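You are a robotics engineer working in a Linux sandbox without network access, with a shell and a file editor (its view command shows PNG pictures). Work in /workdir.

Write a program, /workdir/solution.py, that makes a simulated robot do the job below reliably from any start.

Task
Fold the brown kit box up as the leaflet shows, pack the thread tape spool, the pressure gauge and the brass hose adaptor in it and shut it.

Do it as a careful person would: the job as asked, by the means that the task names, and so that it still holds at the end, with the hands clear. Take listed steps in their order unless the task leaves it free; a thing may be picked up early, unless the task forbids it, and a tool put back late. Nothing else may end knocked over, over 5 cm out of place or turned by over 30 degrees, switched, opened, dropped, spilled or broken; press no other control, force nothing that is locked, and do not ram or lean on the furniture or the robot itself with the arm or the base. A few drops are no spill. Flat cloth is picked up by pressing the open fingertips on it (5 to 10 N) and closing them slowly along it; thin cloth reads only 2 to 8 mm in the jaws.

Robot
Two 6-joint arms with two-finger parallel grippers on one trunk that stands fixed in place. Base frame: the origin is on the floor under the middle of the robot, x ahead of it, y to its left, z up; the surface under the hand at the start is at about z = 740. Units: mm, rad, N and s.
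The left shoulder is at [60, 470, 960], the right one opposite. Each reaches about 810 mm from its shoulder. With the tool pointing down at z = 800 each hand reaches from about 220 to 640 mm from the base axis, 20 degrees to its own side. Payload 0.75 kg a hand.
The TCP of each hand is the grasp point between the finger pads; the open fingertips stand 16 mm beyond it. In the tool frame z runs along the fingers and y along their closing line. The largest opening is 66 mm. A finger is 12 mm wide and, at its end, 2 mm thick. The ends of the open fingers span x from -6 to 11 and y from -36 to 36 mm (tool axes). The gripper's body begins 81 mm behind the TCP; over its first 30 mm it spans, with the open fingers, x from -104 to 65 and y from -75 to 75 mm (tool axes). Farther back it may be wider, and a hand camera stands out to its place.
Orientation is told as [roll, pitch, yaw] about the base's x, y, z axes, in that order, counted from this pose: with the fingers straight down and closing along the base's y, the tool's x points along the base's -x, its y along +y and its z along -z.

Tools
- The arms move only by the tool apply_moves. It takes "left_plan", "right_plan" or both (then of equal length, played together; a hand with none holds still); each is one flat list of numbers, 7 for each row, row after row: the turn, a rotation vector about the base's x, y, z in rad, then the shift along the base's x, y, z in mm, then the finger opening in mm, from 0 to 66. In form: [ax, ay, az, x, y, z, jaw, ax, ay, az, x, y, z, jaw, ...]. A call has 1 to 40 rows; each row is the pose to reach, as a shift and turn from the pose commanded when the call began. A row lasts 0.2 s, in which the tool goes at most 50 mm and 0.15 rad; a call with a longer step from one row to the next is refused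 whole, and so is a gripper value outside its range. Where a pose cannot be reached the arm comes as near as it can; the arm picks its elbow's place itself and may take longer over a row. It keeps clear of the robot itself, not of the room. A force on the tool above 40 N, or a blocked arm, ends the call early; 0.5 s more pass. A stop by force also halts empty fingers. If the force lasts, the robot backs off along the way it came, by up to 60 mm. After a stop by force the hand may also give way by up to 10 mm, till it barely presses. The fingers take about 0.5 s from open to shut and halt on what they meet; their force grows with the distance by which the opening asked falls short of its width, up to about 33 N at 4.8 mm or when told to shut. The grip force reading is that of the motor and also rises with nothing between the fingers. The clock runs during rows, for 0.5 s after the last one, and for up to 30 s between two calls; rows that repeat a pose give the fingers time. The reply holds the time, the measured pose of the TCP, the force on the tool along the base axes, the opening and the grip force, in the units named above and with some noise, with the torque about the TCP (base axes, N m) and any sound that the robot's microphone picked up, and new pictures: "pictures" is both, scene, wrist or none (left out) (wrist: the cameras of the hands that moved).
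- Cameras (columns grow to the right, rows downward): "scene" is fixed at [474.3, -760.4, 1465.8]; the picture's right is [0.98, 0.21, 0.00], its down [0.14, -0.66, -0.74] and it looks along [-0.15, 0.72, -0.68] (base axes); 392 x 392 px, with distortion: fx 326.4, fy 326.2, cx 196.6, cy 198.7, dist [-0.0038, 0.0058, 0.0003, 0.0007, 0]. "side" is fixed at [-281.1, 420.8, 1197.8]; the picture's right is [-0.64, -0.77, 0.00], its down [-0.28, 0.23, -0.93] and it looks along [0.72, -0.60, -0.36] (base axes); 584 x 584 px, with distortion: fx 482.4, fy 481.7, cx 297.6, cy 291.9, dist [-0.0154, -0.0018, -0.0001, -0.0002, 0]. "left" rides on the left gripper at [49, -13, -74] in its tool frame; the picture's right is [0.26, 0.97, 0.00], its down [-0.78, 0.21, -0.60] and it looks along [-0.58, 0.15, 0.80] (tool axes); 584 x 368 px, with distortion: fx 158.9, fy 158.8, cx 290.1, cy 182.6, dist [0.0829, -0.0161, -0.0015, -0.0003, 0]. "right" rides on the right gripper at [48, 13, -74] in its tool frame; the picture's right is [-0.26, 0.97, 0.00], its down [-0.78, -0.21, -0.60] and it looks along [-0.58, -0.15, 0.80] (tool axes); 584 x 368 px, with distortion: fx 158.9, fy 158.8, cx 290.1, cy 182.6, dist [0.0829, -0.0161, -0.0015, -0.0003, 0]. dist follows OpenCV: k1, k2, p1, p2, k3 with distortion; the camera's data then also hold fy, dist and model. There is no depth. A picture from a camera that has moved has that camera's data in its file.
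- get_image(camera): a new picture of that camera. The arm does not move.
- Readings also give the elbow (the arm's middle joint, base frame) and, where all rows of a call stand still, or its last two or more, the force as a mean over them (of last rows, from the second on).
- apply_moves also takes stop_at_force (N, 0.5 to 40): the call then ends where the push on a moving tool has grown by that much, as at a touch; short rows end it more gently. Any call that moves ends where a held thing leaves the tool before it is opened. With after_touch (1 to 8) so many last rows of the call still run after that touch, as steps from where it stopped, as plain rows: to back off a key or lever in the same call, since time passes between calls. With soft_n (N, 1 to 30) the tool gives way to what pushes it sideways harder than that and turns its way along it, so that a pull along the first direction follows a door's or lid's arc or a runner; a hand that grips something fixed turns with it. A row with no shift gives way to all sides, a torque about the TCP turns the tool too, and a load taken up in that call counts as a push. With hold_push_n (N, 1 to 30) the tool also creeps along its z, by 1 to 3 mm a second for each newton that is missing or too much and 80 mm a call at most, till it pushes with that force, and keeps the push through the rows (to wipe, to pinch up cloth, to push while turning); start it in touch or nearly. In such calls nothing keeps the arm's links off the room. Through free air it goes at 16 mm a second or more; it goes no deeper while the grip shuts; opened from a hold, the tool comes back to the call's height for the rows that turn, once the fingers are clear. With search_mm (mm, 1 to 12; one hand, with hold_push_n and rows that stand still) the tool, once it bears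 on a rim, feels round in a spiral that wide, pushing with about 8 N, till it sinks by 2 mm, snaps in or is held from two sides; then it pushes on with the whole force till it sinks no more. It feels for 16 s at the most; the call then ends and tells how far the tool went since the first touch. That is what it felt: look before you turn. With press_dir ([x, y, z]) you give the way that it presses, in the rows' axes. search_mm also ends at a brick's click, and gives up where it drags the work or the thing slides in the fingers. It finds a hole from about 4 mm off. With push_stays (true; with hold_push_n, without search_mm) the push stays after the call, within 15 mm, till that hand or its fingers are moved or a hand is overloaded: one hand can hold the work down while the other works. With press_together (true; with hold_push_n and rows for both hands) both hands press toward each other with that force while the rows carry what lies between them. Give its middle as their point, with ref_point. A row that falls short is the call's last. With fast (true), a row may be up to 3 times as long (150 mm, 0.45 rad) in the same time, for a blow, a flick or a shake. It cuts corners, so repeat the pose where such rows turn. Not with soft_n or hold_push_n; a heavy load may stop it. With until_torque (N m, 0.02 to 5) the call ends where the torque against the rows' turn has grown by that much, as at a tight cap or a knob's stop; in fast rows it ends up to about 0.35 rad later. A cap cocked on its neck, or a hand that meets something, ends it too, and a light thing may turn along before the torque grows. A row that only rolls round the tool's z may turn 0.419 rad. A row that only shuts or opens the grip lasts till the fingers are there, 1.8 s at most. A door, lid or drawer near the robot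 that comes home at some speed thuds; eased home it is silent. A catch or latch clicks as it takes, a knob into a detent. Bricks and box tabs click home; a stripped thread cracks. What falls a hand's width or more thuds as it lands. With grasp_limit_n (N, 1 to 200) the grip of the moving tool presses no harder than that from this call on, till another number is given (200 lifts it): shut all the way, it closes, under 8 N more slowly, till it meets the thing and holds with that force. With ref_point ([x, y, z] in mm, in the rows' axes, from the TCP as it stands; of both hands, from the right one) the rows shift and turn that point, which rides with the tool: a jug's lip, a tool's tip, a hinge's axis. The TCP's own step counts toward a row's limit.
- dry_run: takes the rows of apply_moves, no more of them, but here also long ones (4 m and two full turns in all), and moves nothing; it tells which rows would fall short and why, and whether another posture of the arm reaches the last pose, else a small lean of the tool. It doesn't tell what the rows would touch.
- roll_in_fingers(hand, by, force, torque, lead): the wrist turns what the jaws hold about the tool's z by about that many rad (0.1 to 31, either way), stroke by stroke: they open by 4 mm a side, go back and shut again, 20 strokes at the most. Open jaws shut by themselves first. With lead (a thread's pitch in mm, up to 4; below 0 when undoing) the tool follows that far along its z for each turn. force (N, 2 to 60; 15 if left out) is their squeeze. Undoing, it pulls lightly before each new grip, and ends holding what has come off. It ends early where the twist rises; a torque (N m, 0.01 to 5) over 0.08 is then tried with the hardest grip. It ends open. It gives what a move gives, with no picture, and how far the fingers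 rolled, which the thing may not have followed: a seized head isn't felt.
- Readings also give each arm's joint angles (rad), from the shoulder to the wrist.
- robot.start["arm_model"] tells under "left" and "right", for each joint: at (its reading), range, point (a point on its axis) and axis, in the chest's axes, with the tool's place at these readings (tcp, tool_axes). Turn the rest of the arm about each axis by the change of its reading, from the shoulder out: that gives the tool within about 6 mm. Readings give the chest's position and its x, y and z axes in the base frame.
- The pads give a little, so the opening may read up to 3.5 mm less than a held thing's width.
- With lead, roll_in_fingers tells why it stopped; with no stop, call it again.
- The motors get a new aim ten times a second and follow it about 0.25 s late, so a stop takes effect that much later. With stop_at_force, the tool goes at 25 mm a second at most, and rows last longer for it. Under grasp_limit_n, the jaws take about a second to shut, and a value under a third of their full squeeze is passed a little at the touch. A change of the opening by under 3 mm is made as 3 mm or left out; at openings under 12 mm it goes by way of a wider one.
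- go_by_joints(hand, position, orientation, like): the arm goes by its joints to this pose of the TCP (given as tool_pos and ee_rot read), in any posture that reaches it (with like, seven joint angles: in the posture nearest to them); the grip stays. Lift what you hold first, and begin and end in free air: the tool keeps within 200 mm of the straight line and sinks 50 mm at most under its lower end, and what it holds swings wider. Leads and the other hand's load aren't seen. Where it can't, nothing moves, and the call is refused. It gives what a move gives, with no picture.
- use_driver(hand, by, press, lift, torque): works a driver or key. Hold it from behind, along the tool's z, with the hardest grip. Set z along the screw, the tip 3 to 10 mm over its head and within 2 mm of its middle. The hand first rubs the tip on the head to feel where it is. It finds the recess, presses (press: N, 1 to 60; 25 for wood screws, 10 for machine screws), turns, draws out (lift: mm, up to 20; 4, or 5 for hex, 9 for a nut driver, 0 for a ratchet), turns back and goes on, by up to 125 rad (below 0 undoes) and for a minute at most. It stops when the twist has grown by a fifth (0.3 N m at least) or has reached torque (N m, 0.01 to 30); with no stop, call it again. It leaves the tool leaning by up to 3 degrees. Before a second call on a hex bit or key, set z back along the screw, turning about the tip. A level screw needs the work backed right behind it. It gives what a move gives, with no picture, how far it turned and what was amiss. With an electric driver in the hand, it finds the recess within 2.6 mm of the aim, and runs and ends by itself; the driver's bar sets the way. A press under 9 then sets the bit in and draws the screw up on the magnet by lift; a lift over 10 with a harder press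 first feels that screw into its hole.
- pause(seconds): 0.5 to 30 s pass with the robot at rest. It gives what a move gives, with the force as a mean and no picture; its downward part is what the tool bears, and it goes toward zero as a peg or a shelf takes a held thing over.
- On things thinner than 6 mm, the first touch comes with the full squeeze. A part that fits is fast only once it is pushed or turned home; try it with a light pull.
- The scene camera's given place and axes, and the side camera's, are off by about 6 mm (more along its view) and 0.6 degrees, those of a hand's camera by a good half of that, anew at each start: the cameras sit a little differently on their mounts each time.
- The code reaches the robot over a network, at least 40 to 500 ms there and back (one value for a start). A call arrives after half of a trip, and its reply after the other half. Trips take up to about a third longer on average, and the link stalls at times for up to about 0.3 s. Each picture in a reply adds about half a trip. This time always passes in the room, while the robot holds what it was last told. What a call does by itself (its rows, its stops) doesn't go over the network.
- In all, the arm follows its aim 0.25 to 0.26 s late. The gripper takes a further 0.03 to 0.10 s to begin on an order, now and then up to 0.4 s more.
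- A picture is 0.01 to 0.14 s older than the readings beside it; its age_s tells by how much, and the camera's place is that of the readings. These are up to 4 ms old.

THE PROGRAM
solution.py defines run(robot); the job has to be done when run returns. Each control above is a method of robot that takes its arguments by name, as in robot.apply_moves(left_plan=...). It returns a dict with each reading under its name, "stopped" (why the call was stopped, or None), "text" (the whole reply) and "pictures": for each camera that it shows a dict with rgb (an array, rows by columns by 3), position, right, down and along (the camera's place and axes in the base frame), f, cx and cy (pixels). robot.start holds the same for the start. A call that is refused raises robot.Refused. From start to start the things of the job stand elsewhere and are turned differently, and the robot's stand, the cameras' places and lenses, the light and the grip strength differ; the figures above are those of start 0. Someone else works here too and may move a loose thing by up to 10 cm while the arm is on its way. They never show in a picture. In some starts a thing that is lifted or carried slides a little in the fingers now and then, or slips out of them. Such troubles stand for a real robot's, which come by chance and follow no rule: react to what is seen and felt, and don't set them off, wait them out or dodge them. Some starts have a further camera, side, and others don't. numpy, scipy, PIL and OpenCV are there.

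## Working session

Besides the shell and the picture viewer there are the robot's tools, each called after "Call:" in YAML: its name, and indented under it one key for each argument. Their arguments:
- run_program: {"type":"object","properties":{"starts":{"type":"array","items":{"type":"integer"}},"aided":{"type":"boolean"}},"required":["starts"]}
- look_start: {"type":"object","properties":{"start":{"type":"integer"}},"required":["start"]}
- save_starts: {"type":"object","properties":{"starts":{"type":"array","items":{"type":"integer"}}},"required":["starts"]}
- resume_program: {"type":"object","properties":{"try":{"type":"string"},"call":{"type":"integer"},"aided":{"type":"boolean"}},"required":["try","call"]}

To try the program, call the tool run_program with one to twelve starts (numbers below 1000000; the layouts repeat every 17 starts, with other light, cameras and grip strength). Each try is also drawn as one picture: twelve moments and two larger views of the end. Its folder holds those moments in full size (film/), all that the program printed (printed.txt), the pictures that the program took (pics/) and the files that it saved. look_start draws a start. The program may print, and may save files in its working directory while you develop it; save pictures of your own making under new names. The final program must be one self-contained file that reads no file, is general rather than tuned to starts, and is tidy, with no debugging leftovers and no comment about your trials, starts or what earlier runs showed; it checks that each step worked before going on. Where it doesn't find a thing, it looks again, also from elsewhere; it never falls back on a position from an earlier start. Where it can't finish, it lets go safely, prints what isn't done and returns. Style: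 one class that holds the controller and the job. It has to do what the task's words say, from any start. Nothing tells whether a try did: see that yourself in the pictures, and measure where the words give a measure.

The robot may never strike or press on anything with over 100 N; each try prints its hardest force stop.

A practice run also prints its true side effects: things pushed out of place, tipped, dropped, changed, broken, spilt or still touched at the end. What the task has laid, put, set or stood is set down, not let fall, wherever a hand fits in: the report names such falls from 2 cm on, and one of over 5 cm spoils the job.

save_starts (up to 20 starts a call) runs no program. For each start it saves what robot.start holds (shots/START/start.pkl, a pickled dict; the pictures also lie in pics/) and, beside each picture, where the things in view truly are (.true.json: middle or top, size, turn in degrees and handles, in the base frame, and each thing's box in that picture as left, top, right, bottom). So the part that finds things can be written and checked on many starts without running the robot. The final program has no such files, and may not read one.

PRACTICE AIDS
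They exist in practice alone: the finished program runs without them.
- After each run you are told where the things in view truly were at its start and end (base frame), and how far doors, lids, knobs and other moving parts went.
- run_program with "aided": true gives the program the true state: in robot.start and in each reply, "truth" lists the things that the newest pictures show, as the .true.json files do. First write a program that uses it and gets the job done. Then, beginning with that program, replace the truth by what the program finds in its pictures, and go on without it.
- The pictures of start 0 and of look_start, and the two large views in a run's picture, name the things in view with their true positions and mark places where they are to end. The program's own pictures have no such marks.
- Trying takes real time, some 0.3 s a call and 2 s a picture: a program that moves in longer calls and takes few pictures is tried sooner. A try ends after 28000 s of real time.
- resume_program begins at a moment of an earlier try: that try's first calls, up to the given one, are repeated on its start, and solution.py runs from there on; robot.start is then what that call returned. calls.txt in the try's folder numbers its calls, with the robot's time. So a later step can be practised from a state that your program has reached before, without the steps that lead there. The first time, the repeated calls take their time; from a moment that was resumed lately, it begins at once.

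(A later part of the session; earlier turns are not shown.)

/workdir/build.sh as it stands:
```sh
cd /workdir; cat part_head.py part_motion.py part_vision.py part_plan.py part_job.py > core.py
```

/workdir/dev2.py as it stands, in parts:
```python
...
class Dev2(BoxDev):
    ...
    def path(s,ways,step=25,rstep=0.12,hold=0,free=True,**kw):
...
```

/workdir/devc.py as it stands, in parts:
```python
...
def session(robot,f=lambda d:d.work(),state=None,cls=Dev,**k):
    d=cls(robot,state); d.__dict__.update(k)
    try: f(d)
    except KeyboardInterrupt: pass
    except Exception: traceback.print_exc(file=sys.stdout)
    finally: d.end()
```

```bash
cd /workdir; sed -n 420,760p part_job.py
```

```text
        """Whether a part is in the box, clear of the other parts and of where they, the wings and the flap are to go."""
        points = (self.part_balls(name)[:, :3] - self.box()[1]) @ self.box()[0]
        gaps = [np.hypot(*(self.parts[name] - (self.parts[other] if other in self.packed else self.berth(other)))[:2])
                - PARTS[other][0] - PARTS[name][0] + 3 + 3 * (other in self.packed) for other in PARTS if other != name]
        self.note('lies', name, abs(points[:, :2] - (0, 5)).max(0), gaps)
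        return bool((abs(points[:, :2] - (0, 5)) < (63, 47)).all()) and min(gaps) > 0

    def takes(self, name, yaws):
        return self.for_fingers(self.grasps(name, np.nan_to_num(self.parts[name]), yaws), self.scenery([name]))

    def choose_packer(self):
        """Rank the hands by how well they get at the parts and into the box, and bring the box to the first."""
        tips = np.array([np.r_[self.berth(name)[:2], TABLE + 7] for name in PARTS])
        ways = track(self.box()[0] @ about(2, np.arange(4) * np.pi / 2) @ DOWN, tips, 60, 0)
        costs = {hand: self.station(ways, None, [hand], 1)[0]
                 + sum(min(self.choose(hand, self.takes(name, np.arange(12) * np.pi / 6), self.scenery(PARTS))[0], 4) for name in PARTS)
                 for hand in HANDS}
        self.packers = sorted(HANDS, key=costs.get)
        self.note('packers', costs)
        self.team_up(ways, None, self.packers[:1], 1.5)

    def bring_together(self, name, hand, flips, yaws):
        """Get the box and a part to where a hand reaches both; gives the best of the two ways round, or None."""
        if not np.isfinite(self.station(self.grasps(name, self.berth(name), flips), None, [hand], 4)[0]):
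            return None
        self.team_up(self.grasps(name, self.berth(name), flips), None, [hand], 4)
        last = np.full(3, np.inf)
        for tries_left in (3, 2, 1, 0):
            costs = np.array([self.choose(hand, self.takes(name, own), self.scenery(PARTS))[0] for own in yaws])
            cost, index = self.choose(hand, self.grasps(name, self.berth(name), flips)._replace(dislike=costs), self.scenery(PARTS))
            futile = not tries_left or np.hypot(*(self.parts[name] - last)[:2]) < 20
            if cost < 8 or futile or index is not None and self.in_box(self.parts[name]):
                return index
            last = self.parts[name]
            self.set_aside(name, balls_at(self.footprint(self.place()), 20), hand)

    def pack(self, name):
        """Put a part at its berth in the box; gives whether it lies well."""
        def pose():
            berths = self.grasps(name, self.berth(name), flips)
            return berths.axes[index, 0], berths.tips[index, 0]

        flips = BERTHS[name][1] - BERTHS[name][0][2] + np.array([0, np.pi])
        yaws = flips[:, None] if name == 'gauge' else [np.radians(range(0, 360, 15))] * 2
        if not self.packers:
            self.choose_packer()
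        if np.isnan(self.parts[name][2]):
            self.spot_part(name, [self.look_at(self.part_balls(name)[:, :3], [])], self.parts[name], (100, 100))
        for hand in self.packers:
            index = self.bring_together(name, hand, flips, yaws)
            if index is not None:
                break
        else:
            raise RuntimeError(f'the {name} is out of reach')
        self.watch_box([self.look_at(self.footprint(self.place())[:20], [], hands=[hand])])
        self.pick(name, yaws[index], (0,), [hand])
        for _ in range(3):
            if self.refit_box([self.carry(name, hand, *pose())]):
                break
        self.watch_box([self.set_down(name, hand, *pose())])
        if self.lies_well(name):
            self.packed[name] = self.in_frame(self.parts[name])
        return name in self.packed

    def check_contents(self):
        """Look into the box once more and pack again what is not in it; gives whether everything was."""
        shot = self.look_at(np.array([self.at(*corner) for corner in grid((-80, 80), (-65, 65), (0, 50))]), [])
        self.watch_box([shot])
        for name in PARTS:
            if not self.spot_part(name, [shot], self.parts[name], (20, 20)):
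                self.seek_part(name)
            if not (abs(self.in_frame(self.parts[name])[:2] - (0, 5)) + PARTS[name][0] < (74, 56)).all():
                self.packed.pop(name, None)
        missing = [name for name in PARTS if name not in self.packed]
        for name in missing:
            self.pack(name)
        return not missing

    # ---- folding --------------------------------------------------------------------------

    def arc(self, name, point, angles):
        return [self.spot(name, point, {name: a}) for a in angles]

    @staticmethod
    def pad_end(axes, way, jaw=PUSH_JAW):
        """From the middle of the open fingertips to the lower corner of the pad that lies toward a way."""
        corners = (FINGER_END[[0, 3]] + Y * jaw / 2 * np.sign(axes[:, 1] @ way)) @ axes.T
        return corners[corners[:, 2].argmin()]

    def pad_stances(self, way, leans, jaw=PUSH_JAW):
        """Ways to push against a direction with one pad of the open jaws: axes, the pad's end, dislike."""
        toward = np.degrees(np.arctan2(-way[1], -way[0]))
        options = [(lean, aside, roll) for lean in leans for aside in range(-36, 37, 9) for roll in (90, 270)]
        axes = np.array([leaning(toward, lean) @ DOWN @ turn(way * np.radians(aside)) @ leaning(0, 0, toward + roll)
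                         for lean, aside, roll in options])
        return (axes, np.array([self.pad_end(a, way, jaw) for a in axes]),
                np.array([(lean / 30) ** 2 + (aside / 30) ** 2 for lean, aside, _ in options]))

    def steer(self, point, way):
        """What to add to each newton of a push so that it points toward the holding hand."""
        aside, reach = np.cross(Z, way), self.pose(self.holder)[1] - point
        return aside * np.clip(reach @ aside / max(-reach @ way, 1), -.27, .27)

    def lift(self, hand, name, edge, hinge, last, end, pushes):
        """Put the pad on the table beside a flat panel, push at its edge and raise it by friction about a hinge.

        The pushes are those along the panel, at first and at last, and across it. Gives whether the pad kept its hold,
        which shows in the jaws being forced open a little.
        """
        def holds():
            return self.reading[hand + '_opening'] > idle + .25 + pushes[1] / 50

        (start, way, _), idle = self.spot(name, edge, {hinge: 0}), self.reading[hand + '_opening']
        aside, outside = self.steer(start, way), start + way * 7 - Z * HALF - end
        self.move(hand, [(None, outside + 7 * Z)])
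        J = self.jacobian(hand, self.aim[hand])[:3]
        pushes = np.minimum(pushes, 68 / np.linalg.norm(J @ (way @ J / STIFF)))
        self.move(hand, [(None, outside, None, -5 * Z), (None, outside - way * 7),
                         (None, None, None, pushes[0] * (aside - way) - 3.5 * Z)], 4, free=False, rest=2)
        self.probe(hand, 'at edge')
        if holds():
            stops, radius = [], (start - self.frames()[hinge][2]) @ way
            angles = np.degrees(np.cumsum(np.minimum(1.2 + np.arange(40) * .2, 4.4)) / radius)
            for angle in angles[angles < last]:
                point, out, face = self.spot(name, edge, {hinge: angle})
                stops.append((None, point - face * HALF - out * min(4, angle / 7) - end, None,
                              np.interp(angle / last, (.2, .8), pushes[:2]) * (aside - out) + face * pushes[2] * min(1, angle / 10)))
            self.move(hand, stops, 4.5, free=False)
            self.probe(hand, 'lifted')
        held = holds()
        self.move(hand, [(None, self.pose(hand, self.aim[hand])[1] + way * 10 + 6 * Z, None, np.zeros(3)),
                         (None, outside + way * 28 + 45 * Z)], 10, pictures='wrist')
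        self.loosen(3, .02)
        return held

    def heel(self, name, angle):
        """The turn by which the hand leans back as it presses a panel over."""
        return turn(self.frames()[name][3] * -np.radians(np.clip((angle - 85) * .35, 0, 24)))

    def push_stops(self, name, edge, axes, end, first, last, crease, pry):
        """With the pad under a panel's raised edge, swing the panel from one angle to another."""
        angles = np.linspace(first, last, int((last - first) / 11) + 2)
        aside, stops = self.steer(*self.spot(name, edge, {name: 0})[:2]), []
        for angle, (point, out, face) in zip(angles, self.arc(name, edge, angles)):
            under = axes[:, 2] if axes[:, 2] @ face < 0 else -out
            tip = point - face * HALF + under * np.clip((point[2] - TABLE - 4) * .8, 0, 13)
            strut, heel = np.interp(angle, (20, 80), (7, 0)), self.heel(name, angle)
            push = crease * (1 + angle / 300) + np.interp(angle, (last - 14, last + 1), (0, pry))
            stops.append((heel @ axes, tip - heel @ end, None, (aside - out) * strut + face * push))
        return [stops[0][:2]] + stops

    def pushing(self, name):
        """The ways to raise a flat panel and press it over."""
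        fold = OVERFOLDS[name]
        start, way, _ = self.spot(name, fold.edge, {name: 0})
        inset = np.array(fold.further) - np.array(PANELS[name][2]) * 13
        tips = [start + way * 10, start + way * 35 + 45 * Z] + [p for p, _, _ in self.arc(name, inset, (20, 90, 120, fold.most))]
        heels = np.array([self.heel(name, a) for a in (0, 0, 20, 90, 120, fold.most)])
        axes, ends, dislike = self.pad_stances(way, (7, 13))
        return track(heels @ axes[:, None], tips - apply(heels, ends[:, None]), PUSH_JAW, dislike)._replace(push=-LIFT_PUSHES[0] * way)

    def overfold(self, name):
        """Raise a flat panel by its edge and press it so far over that it springs back to where it is to stand."""
        fold = OVERFOLDS[name]
        hand, _, axes = self.hold_for(self.pushing(name), fold.spots, 22)
        start, way, _ = self.spot(name, fold.edge, {name: 0})
        end = self.pad_end(axes, way)
        self.approach(hand, axes, start + way * 14 + Z * (self.spot(name, fold.edge)[0][2] - TABLE + 30) - end, PUSH_JAW)
        ears = [ear for ear in HINGES if PANELS[ear][0] == name]
        for push in LIFT_PUSHES:
            if self.folds()[name] > 9:
                break
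            held = self.lift(hand, name, fold.edge, name, 46, end, (push, 9, fold.crease))
            self.expect(name, 17 * held, 3)
            shots = [self.shot(hand, self.reading)]
            self.fit(shots)
            self.measure(shots, name, np.arange(0, 61, 4.0), ears)
            self.probe(hand, 'rest', False)
        if self.folds()[name] <= 9:
            self.let_go(self.holder)
            return False
        self.press_over(hand, name, axes, end)
        for ear in ears:
            self.expect(ear, -30, 10)
        return self.stands(name)

    def press_over(self, hand, name, axes, end):
        """Get the pad under a raised panel, press it over until the finger's place tells that it is far enough, and leave."""
        fold, way = OVERFOLDS[name], self.spot(name, (0, 0), {name: 0})[1]
        harder = self.count(name)
        goal, first = fold.most + 3 * harder, min(self.folds()[name], 60) * .8
        stops = self.push_stops(name, fold.further, axes, end, first, goal - 22 * (not fold.dwell), fold.crease, fold.pry * (1 + harder / 8))
        self.move(hand, [(None, stops[0][1] + way * 15)], 10)
        self.expect(name, fold.rest, 6)
        self.move(hand, stops, 7, free=False, rest=2)
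        self.probe(hand, 'pressed')
        if (self.pose(hand)[1] - stops[-1][1])[2] < -10:
            raise RuntimeError(f'the {name} was not under the finger')
        (hinge, axis), pad = self.frames()[name][2:], stops[-1][0] @ axes.T @ end
        for _ in range(4):
            if fold.dwell:
                self.wait(1.5)
            reach = self.pose(hand)[1] + pad - hinge
            missing = goal - np.degrees(np.arctan2(reach[2], reach @ way))
            self.note('angle', goal - missing)
            if missing < 3:
                break
            swing = turn(axis * np.radians(min(missing, 14)) * (not fold.pry))
            self.move(hand, [(None, hinge + swing @ (self.pose(hand, self.aim[hand])[1] + pad - hinge) - pad, None,
                              swing @ self.load[hand] + .3 * fold.pry * unit(self.load[hand]))], 4, free=False, rest=2)
        if fold.dwell:
            self.wait(fold.dwell)
        self.probe(hand, 'dwelt')
        stops, back = [], np.linspace(fold.most - 20, fold.most * .45, 4)
        for angle, (point, _, face) in zip(back, self.arc(name, np.array(fold.further) - np.array(PANELS[name][2]) * 13, back)):
            heel = self.heel(name, angle)
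            stops.append((heel @ axes, point - face * 6 - heel @ end, None, np.zeros(3)))
        self.move(hand, stops + [(None, stops[-1][1] + 40 * Z)], 12)

    def ear_poses(self, name, angles):
        """How the tool may pinch an ear from above as that turns through some angles: axes, fingertips, dislike."""
        side, sign = PANELS[name][0], int(name[-1] + '1')
        options = [(lean, flip) for lean in (-16, -8, 0, 8, 16) for flip in (1, -1)]
        grasps = np.array([about(2, np.radians(lean)) @ np.c_[Y * flip * -sign, Z * flip, -sign * X] for lean, flip in options])
        folds = [{name: a, side: 88} for a in angles]
        return (np.array([self.frames(f)[name][0] for f in folds]) @ grasps[:, None],
                np.array([self.spot(name, (sign * 118.5, PANELS[name][2][1] * 101.3), f)[0] for f in folds]),
                np.array([(lean / 20) ** 2 for lean, _ in options]))

    def turning(self, name):
        axes, tips, dislike = self.ear_poses(name, np.r_[self.folds()[name], np.linspace(self.folds()[name], 148, 6)])
        return track(axes, tips + np.eye(7)[0, :, None] * Z * 45, 20, dislike)

    def fold_ear(self, name):
        """Pinch an ear and turn it about its crease, far enough that it stays across the box."""
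        hand, index, axes = self.hold_for(self.turning(name), EAR_SPOTS, 12)
        self.approach(hand, axes, self.ear_poses(name, [self.folds()[name]])[1][0] + 45 * Z, 40)
        axes, tips, _ = self.ear_poses(name, np.linspace(self.folds()[name], 148, 15))
        self.move(hand, [(axes[index, 0], tips[0])], 12)
        self.move(hand, [(None, None, 12), (None, None, 0), (), ()] + list(zip(axes[index], tips)), 10, free=False, rest=2)
        self.probe(hand, 'turned')
        self.wait(5)
        axes, tips, _ = self.ear_poses(name, [130, 110, 95, 86])
        self.expect(name, 87, 6)
        self.move(hand, list(zip(axes[index], tips)) + [(None, None, 30), (), (), (None, tips[-1] + 45 * Z)], 12)
        return self.stands(name)

    def tilt(self, angle):
        """The turn by which a tool comes to point further toward the lid."""
        return turn(self.box()[0][:, 0] * np.radians(angle))

    @staticmethod
    def front_chain(total):
        """How the two creases above the upright front wall share a turn."""
        top = min(total * .8, 94)
        return {'front': 90.5, 'top': top, 'inner': total - top}

    def fold_front(self):
        """Raise the front wall, roll the inner wall over the ears and press its tabs home."""
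        course = ((10, -167, 3), (10, -192, 48), (38, -186, 10), (38, -66, 88), (30, -47, 42), (20, -47, 29), (0, -56, 12))
        way = -self.box()[0][:, 1]
        axes, _, dislike = self.pad_stances(way, (0,))
        ways = track(np.array([self.tilt(lean) for lean, _, _ in course]) @ axes[:, None],
                     [self.at(0, y, z) for _, y, z in course], 36, dislike)._replace(
            push=-11 * way, alone=1, stages=[self.front_chain(total) for total in (20, 40, 60, 85, 114)])
        hand, _, steep = self.hold_for(ways, FRONT_SPOTS, 21, 3.5)
        axes, self.heard = self.tilt(-10) @ steep, ''
        if self.folds()['top'] + self.folds()['inner'] < 50:
            end = self.pad_end(steep, -self.box()[0][:, 1])
            self.approach(hand, steep, self.at(0, -184, 55) - end, PUSH_JAW)
            if not any(self.folds()['front'] > 8 or self.lift_front(hand, end, push - 3) for push in LIFT_PUSHES):
                self.let_go(self.holder)
                return False
            self.raise_front(hand, axes)
        else:
            self.close_front(hand, axes)
        self.roll_inner(hand, axes)
        self.pinch_front(hand, axes)
        return self.front_is_locked()

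    def front_is_locked(self):
        """Whether the front wall is seen to stand by itself with the inner wall down behind it, as a click lets one hope."""
        if 'click' in self.heard:
            self.assume(FRONT_STATES[0], 3)
        return self.recognise(FRONT_STATES, 200 if 'click' in self.heard else -400, (-150, 60))

    def lift_front(self, hand, end, push):
        """Raise the front wall, with the inner wall on it, until it stays clear of the table."""
        held = self.lift(hand, 'inner', (0, -171.9), 'front', 46, end, (push, 7, 2))
        self.expect('front', 13 if held else 3, 4)
        shots = [self.shot(hand, self.reading)]
        self.fit(shots)
        self.measure(shots, 'front', np.arange(0, 31, 3.0), ('top', 'inner'))
        self.probe(hand, 'rest', False)
        return self.folds()['front'] > 8 - 3 * held

    def raise_front(self, hand, axes):
        """With the back of the far finger under the inner wall's edge, swing the front wall up against the ears."""
        tool, slope, across = self.tilt(38) @ axes, self.tilt(38 - 23) @ -Z, self.tilt(38) @ self.box()[0][:, 1]
        stops = [(tool, self.at(0, -195, 40), 0), (None, self.at(0, -188, 12))]
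        for i, angle in enumerate(np.linspace(self.folds()['front'], 88, 12)):
            point, out, face = self.spot('inner', (0, -171.9), {'front': angle, 'top': self.folds()['top'] + 7 * bool(i), 'inner': 5 * bool(i)})
            jaw = np.interp(angle, (50, 88), (0, 56))
            tip = point - face * HALF + (slope if slope @ face < 0 else -out) * np.clip(point[2] - TABLE - 7, 0, 19)
            stops.append((None, tip - across * (2 + jaw / 2), jaw, (face * 2.6 - out * np.interp(angle, (35, 75), (4, 0))) * bool(i)))
        self.move(hand, stops[:2], 14)
        self.move(hand, stops[2:], 7, free=False, rest=0)
        self.expect('front', 88, 3)
        self.probe(hand, 'front up')

    def close_front(self, hand, axes):
        """Push a front wall whose inner wall is already bent up against the ears with the near finger."""
        tool = self.tilt(38) @ axes
        end, stops = self.pad_end(tool, -self.box()[0][:, 1], 66), []
        self.approach(hand, tool, self.at(0, -140, 85) - end, 66)
        for angle in np.linspace(min(self.folds()['front'], 80) - 12, 91, 7):
            point, _, face = self.spot('front', (0, -102), {'front': angle})
            stops.append((None, point - face * HALF - end, None, face * np.interp(angle, (45, 90), (0, 6.5)) * bool(stops)))
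        self.move(hand, stops, 7, free=False, rest=0)
        self.expect('front', 90, 3)
        self.probe(hand, 'front up')

    def roll_inner(self, hand, axes):
        """Bend the inner wall over the ears with the far finger while the near one comes to back the front wall."""
        back, first, stops = self.box()[0][:, 1], min(self.folds()['top'] + self.folds()['inner'] + 12, 102), []
        for total in np.linspace(first, 114, int((114 - first) / 12) + 2):
            chain, lean = self.front_chain(total), self.tilt(np.interp(total, (45, 90, 114), (38, 29, 20)))
            tool, across = lean @ axes, lean @ back
            tip = self.behind('inner', (0, np.interp(total, (45, 90), (-154, -158))), chain,
                              self.finger_skin(tool, 0, [np.sign(tool[:, 1] @ back)]))
            backed = max(first > 50, np.interp(total, (50, 105), (0, 1)))
            jaw = min(56, (tip - self.at(0, -68, 0)) @ back / (across @ back) + 28 * (1 - backed))
            push = [np.interp(total, (10, 50, 90, 114), row) for row in ((5, 7.5, 7.5, 7), (-1, 0, 1.5, 1.5), (0, 0, 2 * backed, 3))]
            _, out, face = self.spot('inner', (0, 0), chain)
            stops.append((tool, tip - across * jaw / 2, jaw, push @ np.array([face, out, back])))
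        self.assume({'front': 50, 'top': 48, 'inner': 20}, 6)
        self.move(hand, stops + [(None, None, None, back - 6 * Z)], 4, free=False)
        self.probe(hand, 'rolled')
        if self.shortfall(hand)[2] > 6:
            self.mishaps[self.holder].append(self.aim[self.holder])
            raise RuntimeError('the inner wall is blocked')
```

```bash
cd /workdir; sed -n 760,1040p part_job.py; cat devc.py; cat ov.sh lg.sh
```

```text
            raise RuntimeError('the inner wall is blocked')

    def pinch_front(self, hand, axes):
        """Squeeze the inner wall against the front wall and stroke it down so that its tabs click.

        While its crease is still fresh the tabs stall on the base; each squeeze bends the crease further for the next.
        """
        def astride(lean, jaw, push):
            return self.tilt(lean) @ axes, self.at(0, -68, 21) + self.tilt(lean) @ back * max(jaw, 8) / 2, jaw, -push * Z

        back, holder = self.box()[0][:, 1], self.holder
        self.let_go(holder)
        self.move(holder, [(None, self.pose(holder)[1] + 60 * back + 25 * Z)])
        self.probe(hand, 'alone')
        self.move(hand, [astride(13, 40, 5), astride(6, 34, 4)], 3, free=False, rest=0)
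        self.probe(hand, 'straight')
        self.expect('inner', 48, 8)
        self.move(hand, [astride(0, 24, 3), astride(0, 0, 2)], 3, free=False)
        self.wait(2)
        self.probe(hand, 'pinched')
        opening = self.reading[hand + '_opening']
        hopeful = (self.count('front') > 1 or opening < 14) and opening > 5
        for push in (13, 23):
            if hopeful and self.reading[hand + '_opening'] > 9.5:
                self.move(hand, [(None, self.pose(hand)[1], None, -push * Z)], free=False, rest=8)
                self.probe(hand, 'eased')
        for limit in (16, 11, 7):
            if hopeful and 'click' not in self.heard:
                self.move(hand, [(None, self.pose(hand)[1] - 3 * Z, None, -24 * Z)], free=False, rest=5, grasp_limit_n=limit)
                self.probe(hand, 'pushed')
        self.move(hand, [(None, self.pose(hand)[1], 24, np.zeros(3)), (), ()], free=False, grasp_limit_n=200)
        self.move(hand, [(None, self.pose(hand)[1] - 6 * back, 66), (), (), (None, self.at(0, -72, 110))], 12)
        self.loosen(5, .04)

    # ---- the lid --------------------------------------------------------------------------

    def cradle(self, axes, back, lid, jaw):
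        """Where the fingertips go to have one on the lid and the other behind the back wall."""
        point, out, face = self.spot('lid', (0, 162.7), {'back': back, 'lid': lid})
        return point - face * (HALF + .5) - axes[:, 1] * np.sign(axes[:, 1] @ out) * (jaw / 2 + 1)

    def lid_stances(self, toward, lean):
        """Ways to lean the tool along the box's y, with the jaws closing in that plane: axes, dislike."""
        options = [(aside, roll) for aside in range(-24, 25, 8) for roll in (0, 180)]
        return (self.box()[0] @ np.array([leaning(toward, lean, roll) @ about(1, np.radians(aside)) for aside, roll in options]),
                np.array([(aside / 18) ** 2 for aside, _ in options]))

    @staticmethod
    def lid_chain(total):
        """How the creases of back wall and lid share a turn."""
        lid = max(total - 90, min(total * .28, 12))
        return {'back': total - lid, 'lid': lid}

    def flap_poses(self, axes, totals):
        """The tool's axes and fingertips as they pinch the flap while the lid is turned up by some angles."""
        return [(self.tilt(total) @ axes, self.spot('flap', (0, 265), self.lid_chain(total))[0]) for total in totals]

    def raise_lid(self):
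        """Pinch the flap and turn the lid up by it, so far that it springs back to stand clear of the table."""
        first, last = self.folds()['back'] + self.folds()['lid'], 60 + 6 * self.count('lid')
        axes, dislike = self.lid_stances(-90, 90 - self.folds()['flap'])
        tools, tips = zip(*self.flap_poses(axes, (first, first, 30, last)))
        tips = np.array(tips) + np.eye(4)[0, :, None] * 50 * self.spot('flap', (0, 0))[1]
        hand, _, axes = self.hold_for(track(np.stack(tools, 1), tips, 28, dislike), BASE_SPOTS, 14)
        tip = self.flap_poses(axes, [first])[0][1]
        self.approach(hand, axes, tip - 50 * axes[:, 2], 28)
        poses = self.flap_poses(self.tilt(-first) @ axes, np.r_[np.linspace(first, last, 15), np.linspace(last, last * .42, 5)])
        self.move(hand, poses[:1], 10)
        self.move(hand, [(None, None, 12), (None, None, 0), (), ()], free=False)
        self.probe(hand, 'pinched')
        self.expect('back', 22, 5)
        self.move(hand, poses[:15], 12, free=False, rest=5)
        self.probe(hand, 'lifted')
        tool, tip = poses[-1]
        self.move(hand, poses[15:] + [(None, None, 40), (), (), (None, tip - 45 * tool[:, 2])], 12)
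        return self.lid_is_raised()

    def lid_is_raised(self):
        self.expect('lid', 1, 3)
        return self.inspect('back', np.arange(0, 49, 3.0), LID, unit(self.box()[0] @ [0, -.5, -1])) > 15

    def shut_lid(self):
        """Swing the back wall and the lid up, tuck the flap in behind the inner wall and press the lid home."""
        (rear, dislike), (fore, _) = self.lid_stances(-90, 42), self.lid_stances(90, 50)
        rear = track(rear, [self.at(0, y, z) for y, z in ((280, 30), (90, 150), (48, 55), (46, 32))], 30, dislike)
        fore = track(fore, [self.at(0, y, z) for y, z in ((-66, 53), (-108, 125), (-27, 59))], 8, dislike)
        hand, rear, fore, index, other = self.team_up(rear._replace(takes=LID), fore)
        front, axes = OTHER[hand], rear.axes[index, 0]
        self.approach(front, fore.axes[other, 0], self.at(0, -84, 85), 8)
        self.move(front, [(None, self.at(0, -68, 62))])
        self.holder = front
        self.move(front, [(None, self.at(0, -65.5, 51)), (None, None, None, -14 * Z)], 4, free=False)
        self.bring_lid(hand, axes)
        self.holder = None
        self.move(front, [(None, self.at(0, -68, 55), None, np.zeros(3)), (None, self.at(0, -105, 65), 0)], 12, rest=0)
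        self.tuck_flap(hand, front, axes)
        return self.lid_is_shut()

    def lid_is_shut(self):
        """Whether the lid is seen to lie flat on the box."""
        for hand in HANDS:
            self.park(hand)
        flap = min(self.folds()['flap'], 58)
        return self.recognise([{'back': back, 'lid': lid, 'flap': 85 if lid > 80 else flap} for back, lid in LID_STATES], 100, (-70, 130))

    def bring_lid(self, hand, axes):
        """Get behind the raised lid and push it on until the open fingers cradle it half shut."""
        first, stops = int(np.clip(self.folds()['back'] + self.folds()['lid'] - 8, 9, 100)), []
        for total in (*range(first, 105, 10), 110):
            face = self.spot('lid', (0, 228), self.lid_chain(total))[2]
            y = np.interp(total, (10, 40, 80, 110), (234, 224, 215, 175))
            stops.append((axes, self.behind('lid', (0, y), self.lid_chain(total), self.finger_skin(axes)), None,
                          face * 280 / (y - 117.7 + 51 * (total < 95))))
        away = self.box()[0] @ [0, 1, .1]
        self.approach(hand, axes, stops[0][1] + 55 * away, 0)
        self.assume({'back': max(50, self.folds()['back']), 'lid': max(12, self.folds()['lid'])}, 6)
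        self.move(hand, [(None, stops[0][1])] + stops, 12, free=False)
        self.probe(hand, 'up')
        self.move(hand, [(axes, self.cradle(axes, 90, lid, jaw), jaw, self.spot('lid', (0, 0), {'back': 90, 'lid': lid})[2] * force)
                         for lid, jaw, force in ((28, 20, 5), (38, 45, 6), (48, 57, 6), (58, 57, 6))]
                  + [(None, None, None, -6 * Z)], 10, free=False)
        self.probe(hand, 'cradle')
        if self.shortfall(hand)[2] > 6:
            raise RuntimeError('the lid is blocked')
        self.assume({'back': 90, 'lid': 59, 'flap': self.folds()['flap']}, 3)

    def tuck_flap(self, hand, front, axes):
        """With one hand on the lid, bend the flap in with the other and lower both until it is behind the inner wall."""
        def on_flap(back, lid, flap, off):
            point, _, face = self.spot('flap', (0, 267.6), {'back': back, 'lid': lid, 'flap': flap})
            return point - face * (HALF + 1 + off), face

        self.move(front, [(None, self.at(0, -110, 125))], 12, pictures='wrist')
        self.loosen(2, .01)
        shots = [self.shot(front, self.reading)]
        self.fit(shots)
        self.probe(front, 'over flap', False)
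        way, tool = self.box()[0][:, 1], self.pose(front, self.aim[front])[0]
        start = [self.folds()[name] for name in ('back', 'lid', 'flap')]
        self.move(front, [(None, on_flap(*start, 14)[0])], 12)
        rows = {hand: [], front: []}
        course = np.array([(*start, 0, 5), (88, 61, 80, 4, 5), (88, 65, 108, 9, 5), (88, 78, 104, 9, 8)])
        for back, lid, flap, push, press in np.concatenate([np.linspace(a, b, 7)[1:] for a, b in zip(course, course[1:])]):
            tip, face = on_flap(back, lid, flap, 0)
            rows[front].append((self.joints_for(front, tool, tip), 0, face * push))
            rows[hand].append((self.joints_for(hand, axes, self.cradle(axes, back, lid, 57)), 57, -press * Z - .6 * push * (face @ way) * way))
        self.play(rows, free=False, rest=2)
        self.probe(front, 'in')
        tip = self.pose(front)[1]
        self.play({front: self.rows_along(front, [(None, tip - way * 5, None, np.zeros(3)), (None, tip - way * 50 + Z * 12)], 5),
                   hand: [(self.aim[hand], 57, -8 * Z)]}, free=False)
        self.probe(front, 'out')
        self.move(hand, [(axes, self.cradle(axes, 89, 84, 57), 57, -11 * Z)], 4, free=False, pictures='wrist')
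        self.probe(hand, '84')
        self.move(front, [(None, self.at(0, -80, 90)), (None, self.at(0, -45, 85))], 12)
        self.move(front, [(None, self.at(0, -42, 66), None, -2 * Z), (None, self.at(0, -42, 53), None, -4 * Z)], 3, free=False, rest=2)
        self.probe(front, 'home')
        self.move(hand, [(None, None, None, np.zeros(3)), (None, self.at(0, 75, 110)), (None, self.at(0, 135, 140))], 10, free=False)
        self.move(front, [(None, None, None, np.zeros(3)), (None, self.at(0, -60, 115))], 10)
        self.assume({'back': 88, 'lid': 94}, 3)
        self.loosen(6, .04)

    # ---- the job --------------------------------------------------------------------------

    def survey(self):
        """Find the leaflet, the blank, the table's edges and the parts, and calibrate the arms on the blank."""
        self.calibrate_mounts()
        shots = [self.shot(camera, self.robot.start) for camera in self.fixed]
        self.find_leaflet(shots)
        for hand in HANDS:
            self.park(hand)
        shots += [self.shot(camera) for camera in self.fixed]
        place, agreement = self.find_box(shots, [420, 100, 0], (180, 340, np.pi), (20, 20, np.pi / 24))
        for spot in ((400, 150), (400, -150)):
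            if agreement < .4:
                shots.append(self.look_at(placed(ring(150, 0), (*spot, 0)), [], (380, 450)))
                place, agreement = self.find_box(shots, [420, 100, 0], (180, 340, np.pi), (20, 20, np.pi / 24))
        if agreement < .4:
            raise RuntimeError('the blank is not to be seen')
        self.calibrate(shots, place)
        self.find_leaflet(shots)
        known = []
        for hand in HANDS:
            for _ in range(3):
                shots.append(self.look_at(self.footprint(self.place()), known, (230, 330, 450), hands=[hand]))
            self.park(hand)
        end_for_end = np.r_[self.at(0, PANELS['flap'][3][1][1] + PANELS['inner'][3][0][1], 0)[:2], place[2] + np.pi]
        if self.calibrate(shots, min((place, end_for_end), key=lambda guess: self.calibrate(shots, guess))) > .4:
            raise RuntimeError('the blank is not clearly to be seen')
        self.find_table(shots)
        for name in PARTS:
            if not self.spot_part(name, shots, least=1.1):
                self.seek_part(name)

    def withdraw(self):
        """Set down what is being carried, let go of the card, back both hands off and park them."""
        carrier, self.carrier, self.holder = self.carrier, None, None
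        self.play({hand: self.rows_along(hand, [(*self.pose(hand), None, np.zeros(3))], 10) for hand in HANDS}, free=False)
        if carrier and self.reading[carrier + '_opening'] > 15:
            tip = self.pose(carrier)[1]
            for height in np.arange(tip[2] - 8, TABLE + 4, -8):
                self.move(carrier, [(None, np.r_[tip[:2], height])], free=False)
                if self.pose(carrier)[1][2] > height + 7:
                    break
        for hand in HANDS:
            axes, tip = self.pose(hand)
            if tip[2] < TABLE + 120:
                back = tip - axes[:, 2] * 35
                self.move(hand, [(axes, tip + 2 * Z, min(66, self.reading[hand + '_opening'] + 14)), (), (), (None, (tip + back) / 2, 66),
                                 (), (None, back), (None, back + 55 * Z + 20 * unit(tip - self.pose(OTHER[hand])[1]))],
                          10, grasp_limit_n=200)
        for hand in HANDS:
            self.park(hand)

    def recover(self):
        """Get the hands clear and find the box and the parts again."""
        self.withdraw()
        if not self.done:
            return
        shots = [self.shot(camera) for camera in self.fixed]
        place, agreement = self.find_box(shots, self.place(), (130, 130, .65), (14, 14, .08))
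        if agreement < .5 * len(shots):
            place, agreement = max((place, agreement), self.find_box(shots, [420, 50, 0], (200, 400, np.pi), (20, 20, np.pi / 24)),
                                   key=lambda found: found[1])
        if agreement > .3:
            self.believe(place)
            self.fit(shots)
        self.watch_box([self.look_at(self.footprint(self.place()), [], (290, 380))])
        for name in PARTS:
            if name not in self.packed:
                self.seek_part(name)

    def repeat(self, what, step, check, *details):
        """Do a step until it has worked; after any trouble set things straight and check how far it got."""
        if what in self.done: return  # dev
        trouble = False
        for _ in range(7):
            try:
                if trouble:
                    self.recover()
                if trouble and check and check(*details) or step(*details):
                    self.done.append(what)
                    self.note('DONE', what)
                    self.keep(what)
                    return
                trouble = False
                self.note('AGAIN', what)
            except (RuntimeError, self.robot.Refused) as error:
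                print(f'While trying to {what}: {error}.')
                trouble = True
        raise RuntimeError(f'could not {what}')

    def in_turn(self, names, ways, spots, step):
        """Fold some panels, each time the one that is easiest to get at, and see that the first ones have stayed so."""
        left = list(names)
        left = [name for name in left if f'fold the {name}' not in self.done]  # dev
        name = names[-1]  # dev
        while left:
            name = min(left, key=lambda n: self.plan_team(ways(n), self.holding(spots(n), ways(n)))[0])
            self.repeat(f'fold the {name}', step, self.stands, name)
            left.remove(name)
        for other in names:
            if other != name:
                self.repeat(f'keep the {other} up', lambda n: self.stands(n) or step(n), None, other)

    def work(self):
        self.repeat('find the things', lambda: self.survey() or True, None)
        for name in PARTS:
            self.repeat(f'get at the {name}', self.fetch, None, name)
        self.in_turn(('side-', 'side+'), self.pushing, lambda name: OVERFOLDS[name].spots, self.overfold)
        self.in_turn([name for name in HINGES if 'ear' in name], self.turning, lambda name: EAR_SPOTS, self.fold_ear)
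        self.repeat('lock the front wall', self.fold_front, self.front_is_locked)
        self.repeat('fold the flap', self.overfold, self.stands, 'flap')
        self.in_turn(('wing-', 'wing+'), self.pushing, lambda name: OVERFOLDS[name].spots, self.overfold)
        self.repeat('raise the lid', self.raise_lid, self.lid_is_raised)
        for name in PARTS:
            self.repeat(f'pack the {name}', self.pack, None, name)
        self.repeat('check the contents', self.check_contents, None)
        self.repeat('shut the lid', self.shut_lid, self.lid_is_shut)
        for hand in HANDS:
            self.park(hand)
import os
os.environ.setdefault('OMP_NUM_THREADS','1')
import sys, pickle, time, traceback
from core import *
np.set_printoptions(precision=1,suppress=True,linewidth=220)
TRUE={'front':'front wall','top':'wall top','inner':'inner wall','back':'back wall','lid':'lid','flap':'lid flap'}
for e,w in (('+','right'),('-','left')): TRUE.update({'side'+e:w+' side','front ear'+e:w+' front ear','back ear'+e:w+' back ear','wing'+e:w+' lid wing'})
N={'spool':'thread tape spool','gauge':'pressure gauge','adaptor':'brass hose adaptor'}
def brief(x):
    if isinstance(x,(float,np.floating)): return f'{x:.1f}'
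    if isinstance(x,np.ndarray): return '('+' '.join(brief(float(v)) for v in x.ravel())+')'
    if isinstance(x,(tuple,list)): return '['+' '.join(map(brief,x))+']'
    if isinstance(x,dict): return '{'+' '.join(f'{k}:{brief(v)}' for k,v in x.items())+'}'
    return str(x)
def deg(p): return np.r_[p[:2],np.degrees(p[2])]
def packed(x):
    if 'jpg' not in x: x['jpg']=cv2.imencode('.jpg',x['rgb'],[cv2.IMWRITE_JPEG_QUALITY,97,cv2.IMWRITE_JPEG_SAMPLING_FACTOR,cv2.IMWRITE_JPEG_SAMPLING_FACTOR_444])[1]
    return {k:v for k,v in x.items() if k not in('image','rgb')}
class Tap:
    def __init__(s,robot): s.r=robot; s.n=0; s.log=[]; s.true={}; s.fresh=set(); s.start=robot.start; s.Refused=robot.Refused; s.take(robot.start)
    def take(s,o):
        if o.get('truth'): s.fresh=set()
        for t in o.get('truth') or []: n=t['name'].replace('brown kit box ',''); s.true[n]=t; s.fresh.add(n)
        for l in o.get('text','').split('\n'):
            if s.n and any(w in l for w in ('sound','click','hear','out of reach','thud')): print(f'   [{s.n}] !',l[:200])
        if o.get('stopped'): print(f'   [{s.n}] stopped',o['stopped'],o['left_force'],o['right_force'])
    def __getattr__(s,name):
        def f(**k):
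            o=getattr(s.r,name)(**k); s.n+=1; s.take(o); return o
        return f
class Dev(KitBoxJob):
    probing=False; until=None
    def __init__(s,robot,state=None):
        sys.stdout=open('out.txt','w',buffering=1); tap=Tap(robot); s.fits=[]
        if state:
            s.__dict__.update(pickle.load(open(state,'rb'))); tap.n=s.n0; tap.true={**s.true0,**tap.true}; s.robot=tap; s.reading.update(robot.start); s.fits=[]; [s.__dict__.setdefault(k,v) for k,v in dict(tries=Counter(),carrier=None,arm_gap=6,stuck=set(),packers=[]).items()]
        else: super().__init__(tap)
    def keep(s,tag=''):
        d={k:v for k,v in s.__dict__.items() if k not in('robot','fits','until','probing')}; d['reading']={k:v for k,v in s.reading.items() if k not in('pictures','truth')}
        d['n0']=s.robot.n; d['true0']=s.robot.true; pickle.dump(d,open(f'state{s.robot.n}.pkl','wb')); print('== state',s.robot.n,tag,'t',s.reading['time_s'],'cpu',round(time.process_time()))
        if s.until and s.until(s): raise KeyboardInterrupt
    def note(s,*a): print(f'[{s.robot.n}]',*map(brief,a))
    def true_folds(s): return {k:s.robot.true[n]['now'] for k,n in TRUE.items() if n in s.robot.true}
    def true_part(s,name):
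        t=s.robot.true.get(N[name]); return t and np.array([*t['centre'][:2],np.radians(t['yaw']-90)])
    def true_box(s):
        b=s.robot.true.get('brown kit box'); return b and np.array([*b['centre'][:2],np.radians(b['yaw'])])
    def shot(s,camera,reply=None):
        p=super().shot(camera,reply); p['n']=s.robot.n; return p
    def record(s,kind,shots,**k):
        rec=dict(kind=kind,n=s.robot.n,shots=[packed(x) for x in shots],state=s.state.copy(),doubt=s.doubt.copy(),looked=dict(s.looked_from),folds=s.true_folds(),fresh=set(s.robot.fresh),true={k:v for k,v in s.robot.true.items() if 'now' not in v},mount=s.mount,balance=dict(s.balance),**k)
        s.fits.append(rec); return rec
    def fit(s,shots,*a,**k):
        rec=s.record('fit',shots); n=super().fit(shots,*a,**k); rec['after']=s.state.copy(); return n
    def spot_part(s,name,shots,*a,**k):
        s.record('part',shots,args=(name,*a),edges=s.edges); return super().spot_part(name,shots,*a,**k)
    def measure(s,shots,*a):
        s.record('measure',shots,args=a); return super().measure(shots,*a)
    def probe(s,h,tag,look=True):
        if look and s.probing: s.record('probe',[s.shot(h)],tag=tag)
        B,t=s.box(); tb=s.true_box(); own=s.folds(); tf=s.true_folds(); shown=getattr(s,'shown',{})
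        f={k:(v,own[k]) for k,v in tf.items() if abs(v-shown.get(k,0))>2 or (not look and abs(v-own[k])>7)}; s.shown={**shown,**{k:v[0] for k,v in f.items()}}
        s.note(tag,h[0],'tip',(s.pose(h)[1]-t)@B,'miss',(s.pose(h)[1]-s.pose(h,s.aim[h])[1])@B,'F',np.array(s.reading[h+'_force'])@B,'jaw',s.reading[h+'_opening'],'box',deg(s.place()),'' if tb is None else deg(np.r_[(s.place()-tb)[:2],wrap((s.place()-tb)[2])]),f)
    def end(s):
        pickle.dump(s.fits,open('fits.pkl','wb')); sys.stdout.flush()
def session(robot,f=lambda d:d.work(),state=None,cls=Dev,**k):
    d=cls(robot,state); d.__dict__.update(k)
    try: f(d)
    except KeyboardInterrupt: pass
    except Exception: traceback.print_exc(file=sys.stdout)
    finally: d.end()
for f in /workdir/runs/$1_start*; do echo "--- ${f##*/}"; grep -E "^==|While|AGAIN|Error" $f/out.txt | grep -v -E "get at|up t" | sed -E 's/== state ([0-9]+) (fold the |pack the |lock the |find the )?/\1 /; s/ t [0-9.]+ cpu [0-9]+//; s/While trying to [a-z ]+[+-]?: /!!/; s/a move ended early \(stopped in //; s/ \(the readings.*//; s/; the commanded.*//; s/the force on the tool passed its limit at//; s/AGAIN .*/AGAIN/; s/front ear/fe/; s/back ear/be/' | tr '\n' ';' | cut -c1-1100; echo; done
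# lg.sh RUN from to [width]
awk -v a=$2 -v b=$3 '{ if (match($0,/^ *\[[0-9]+\]/)) {s=substr($0,RSTART,RLENGTH); gsub(/[^0-9]/,"",s); n=s+0} if (n>=a && n<=b) print }' /workdir/runs/$1/out.txt | grep -v -E "${5:-\] (watch|tour|DONE)}" | sed -E 's/ box \([^)]*\)//; s/\.0\b//g' | cut -c1-${4:-210}
```

```bash
cd /workdir; sh build.sh; cat > solution.py <<'E'
import sys; sys.path.insert(0,'/workdir')
from devc import *
def run(robot): session(robot, probing=True, until=lambda d:len(d.done)>=4)
E
```

```text
(no output)
```

Call:
run_program:
  starts: [24,21]
  aided: true

```text
start 24: the program ran to its end; ended at 46 s after 14 calls; force stops 0; side effects: none; picture: runs/063_start24/film.png
truly, at the start (base frame, mm): brown kit box middle [473.0, 56.0, 741.0], turned 154.0 degrees; thread tape spool middle [403.0, -351.0, 749.0], turned -36.0 degrees; brown kit box inside top [472.0, 54.0, 743.0], turned 154.0 degrees; pressure gauge middle [422.0, -438.0, 750.0], turned -57.0 degrees; brass hose adaptor middle [276.0, -251.0, 751.0], turned 147.0 degrees; brown kit box right back ear middle [337.0, 20.0, 741.0], turned to 0.0 degrees (shut 90.0, open 0.0); brown kit box right lid wing middle [307.0, -66.0, 741.0], turned to 0.0 degrees (shut 90.0, open 0.0); brown kit box back wall middle [433.0, -27.0, 741.0], turned to -0.0 degrees (shut 90.0, open 0.0); brown kit box right side middle [377.0, 102.0, 741.0], turned to -0.0 degrees (shut 90.0, open 0.0); brown kit box lid middle [395.0, -106.0, 741.0], turned to -0.0 degrees (shut 90.0, open 0.0); brown kit box lid flap middle [359.0, -180.0, 741.0], turned to 0.0 degrees (shut 90.0, open 0.0); brown kit box left back ear middle [529.0, -74.0, 741.0], turned to 0.0 degrees (shut 90.0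, open 0.0); brown kit box right front ear middle [417.0, 186.0, 741.0], turned to -0.0 degrees (shut 90.0, open 0.0); brown kit box left lid wing middle [480.0, -150.0, 741.0], turned to 0.0 degrees (shut 90.0, open 0.0); brown kit box front wall middle [513.0, 139.0, 741.0], turned to -0.0 degrees (shut 90.0, open 0.0); brown kit box left side middle [569.0, 9.0, 741.0], turned to -0.0 degrees (shut 90.0, open 0.0)
truly, at the end (base frame, mm): brown kit box middle [473.0, 56.0, 741.0], turned 154.0 degrees; thread tape spool middle [403.0, -351.0, 749.0], turned -36.0 degrees; brown kit box inside top [472.0, 54.0, 743.0], turned 154.0 degrees; pressure gauge middle [422.0, -438.0, 750.0], turned -57.0 degrees; brass hose adaptor middle [276.0, -251.0, 751.0], turned 147.0 degrees; brown kit box lid flap middle [359.0, -180.0, 741.0], turned to 0.0 degrees (shut 90.0, open 0.0); brown kit box right front ear middle [417.0, 186.0, 741.0], turned to -0.0 degrees (shut 90.0, open 0.0); brown kit box lid middle [395.0, -106.0, 741.0], turned to -0.0 degrees (shut 90.0, open 0.0); brown kit box left lid wing middle [480.0, -150.0, 741.0], turned to 0.0 degrees (shut 90.0, open 0.0); brown kit box right side middle [377.0, 102.0, 741.0], turned to -0.0 degrees (shut 90.0, open 0.0); brown kit box inner wall middle [538.0, 190.0, 741.0], turned to -0.0 degrees (shut 90.0, open 0.0); brown kit box wall top middle [526.0, 165.0, 741.0], turned to -0.0 degrees (shut 90.0, open 0.0); brown kit box right lid wing middle [307.0, -66.0, 741.0], turned to 0.0 degrees (shut 90.0, open 0.0); brown kit box front wall middle [513.0, 139.0, 741.0], turned to -0.0 degrees (shut 90.0, open 0.0); brown kit box right back ear middle [337.0, 20.0, 741.0], turned to 0.0 degrees (shut 90.0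, open 0.0); brown kit box back wall middle [433.0, -27.0, 741.0], turned to -0.0 degrees (shut 90.0, open 0.0)
truly, parts that move: brown kit box right back ear turns from 90 (shut) to 0 (open) degrees: 0 at the start, 0 to 0 on the way, 0 at the end; brown kit box right lid wing turns from 90 (shut) to 0 (open) degrees: 0 at the start, 0 to 0 on the way, 0 at the end; brown kit box back wall turns from 90 (shut) to 0 (open) degrees: -0 at the start, -0 to -0 on the way, -0 at the end; brown kit box right side turns from 90 (shut) to 0 (open) degrees: -0 at the start, -0 to -0 on the way, -0 at the end; brown kit box lid turns from 90 (shut) to 0 (open) degrees: -0 at the start, -0 to -0 on the way, -0 at the end; brown kit box lid flap turns from 90 (shut) to 0 (open) degrees: 0 at the start, 0 to 0 on the way, 0 at the end; brown kit box left back ear turns from 90 (shut) to 0 (open) degrees: 0 at the start, 0 to 0 on the way, 0 at the end; brown kit box right front ear turns from 90 (shut) to 0 (open) degrees: -0 at the start, -0 to -0 on the way, -0 at the end

start 21: the program ran to its end; ended at 145 s after 53 calls; force stops 0; side effects: none; picture: runs/063_start21/film.png
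truly, at the start (base frame, mm): brown kit box middle [445.0, 195.0, 741.0], turned 25.0 degrees; thread tape spool middle [495.0, -53.0, 749.0], turned -102.0 degrees; brown kit box inside top [444.0, 196.0, 743.0], turned 25.0 degrees; pressure gauge middle [605.0, -101.0, 750.0], turned 75.0 degrees; brass hose adaptor middle [407.0, -2.0, 751.0], turned -58.0 degrees; brown kit box left side middle [348.0, 150.0, 741.0], turned to -0.0 degrees (shut 90.0, open 0.0); brown kit box left back ear middle [309.0, 233.0, 741.0], turned to 0.0 degrees (shut 90.0, open 0.0); brown kit box back wall middle [406.0, 278.0, 741.0], turned to -0.0 degrees (shut 90.0, open 0.0); brown kit box left front ear middle [387.0, 66.0, 741.0], turned to -0.0 degrees (shut 90.0, open 0.0); brown kit box front wall middle [484.0, 111.0, 741.0], turned to -0.0 degrees (shut 90.0, open 0.0); brown kit box left lid wing middle [281.0, 319.0, 741.0], turned to 0.0 degrees (shut 90.0, open 0.0); brown kit box wall top middle [496.0, 85.0, 741.0], turned to -0.0 degrees (shut 90.0, open 0.0); brown kit box lid middle [369.0, 357.0, 741.0], turned to -0.0 degrees (shut 90.0, open 0.0); brown kit box right side middle [542.0, 240.0, 741.0], turned to -0.0 degrees (shut 90.0, open 0.0); brown kit box right back ear middle [503.0, 323.0, 741.0], turned to 0.0 degrees (shut 90.0, open 0.0); brown kit box inner wall middle [508.0, 59.0, 741.0], turned to -0.0 degrees (shut 90.0, open 0.0)
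truly, at the end (base frame, mm): brown kit box middle [445.0, 195.0, 741.0], turned 25.0 degrees; thread tape spool middle [567.0, -200.0, 749.0], turned -117.0 degrees; brown kit box inside top [444.0, 196.0, 743.0], turned 25.0 degrees; pressure gauge middle [690.0, -282.0, 750.0], turned -21.0 degrees; brass hose adaptor middle [407.0, -2.0, 751.0], turned -58.0 degrees; brown kit box lid middle [369.0, 357.0, 741.0], turned to -0.0 degrees (shut 90.0, open 0.0); brown kit box left lid wing middle [281.0, 319.0, 741.0], turned to 0.0 degrees (shut 90.0, open 0.0); brown kit box lid flap middle [334.0, 432.0, 741.0], turned to 0.0 degrees (shut 90.0, open 0.0); brown kit box back wall middle [406.0, 278.0, 741.0], turned to -0.0 degrees (shut 90.0, open 0.0); brown kit box left back ear middle [309.0, 233.0, 741.0], turned to 0.0 degrees (shut 90.0, open 0.0); brown kit box right lid wing middle [455.0, 400.0, 741.0], turned to 0.0 degrees (shut 90.0, open 0.0); brown kit box right back ear middle [503.0, 323.0, 741.0], turned to 0.0 degrees (shut 90.0, open 0.0); brown kit box left side middle [348.0, 150.0, 741.0], turned to -0.0 degrees (shut 90.0, open 0.0); leaflet middle [611.0, 444.0, 873.0], turned -46.0 degrees; brown kit box right side middle [542.0, 240.0, 741.0], turned to -0.0 degrees (shut 90.0, open 0.0); brown kit box front wall middle [484.0, 111.0, 741.0], turned to -0.0 degrees (shut 90.0, open 0.0)
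truly, parts that move: brown kit box left side turns from 90 (shut) to 0 (open) degrees: -0 at the start, -0 to -0 on the way, -0 at the end; brown kit box left back ear turns from 90 (shut) to 0 (open) degrees: 0 at the start, 0 to 0 on the way, 0 at the end; brown kit box back wall turns from 90 (shut) to 0 (open) degrees: -0 at the start, -0 to -0 on the way, -0 at the end; brown kit box left front ear turns from 90 (shut) to 0 (open) degrees: -0 at the start, -0 to -0 on the way, -0 at the end; brown kit box front wall turns from 90 (shut) to 0 (open) degrees: -0 at the start, -0 to -0 on the way, -0 at the end; brown kit box left lid wing turns from 90 (shut) to 0 (open) degrees: 0 at the start, 0 to 0 on the way, 0 at the end; brown kit box wall top turns from 90 (shut) to 0 (open) degrees: -0 at the start, -0 to -0 on the way, -0 at the end; brown kit box lid turns from 90 (shut) to 0 (open) degrees: -0 at the start, -0 to -0 on the way, -0 at the end
```

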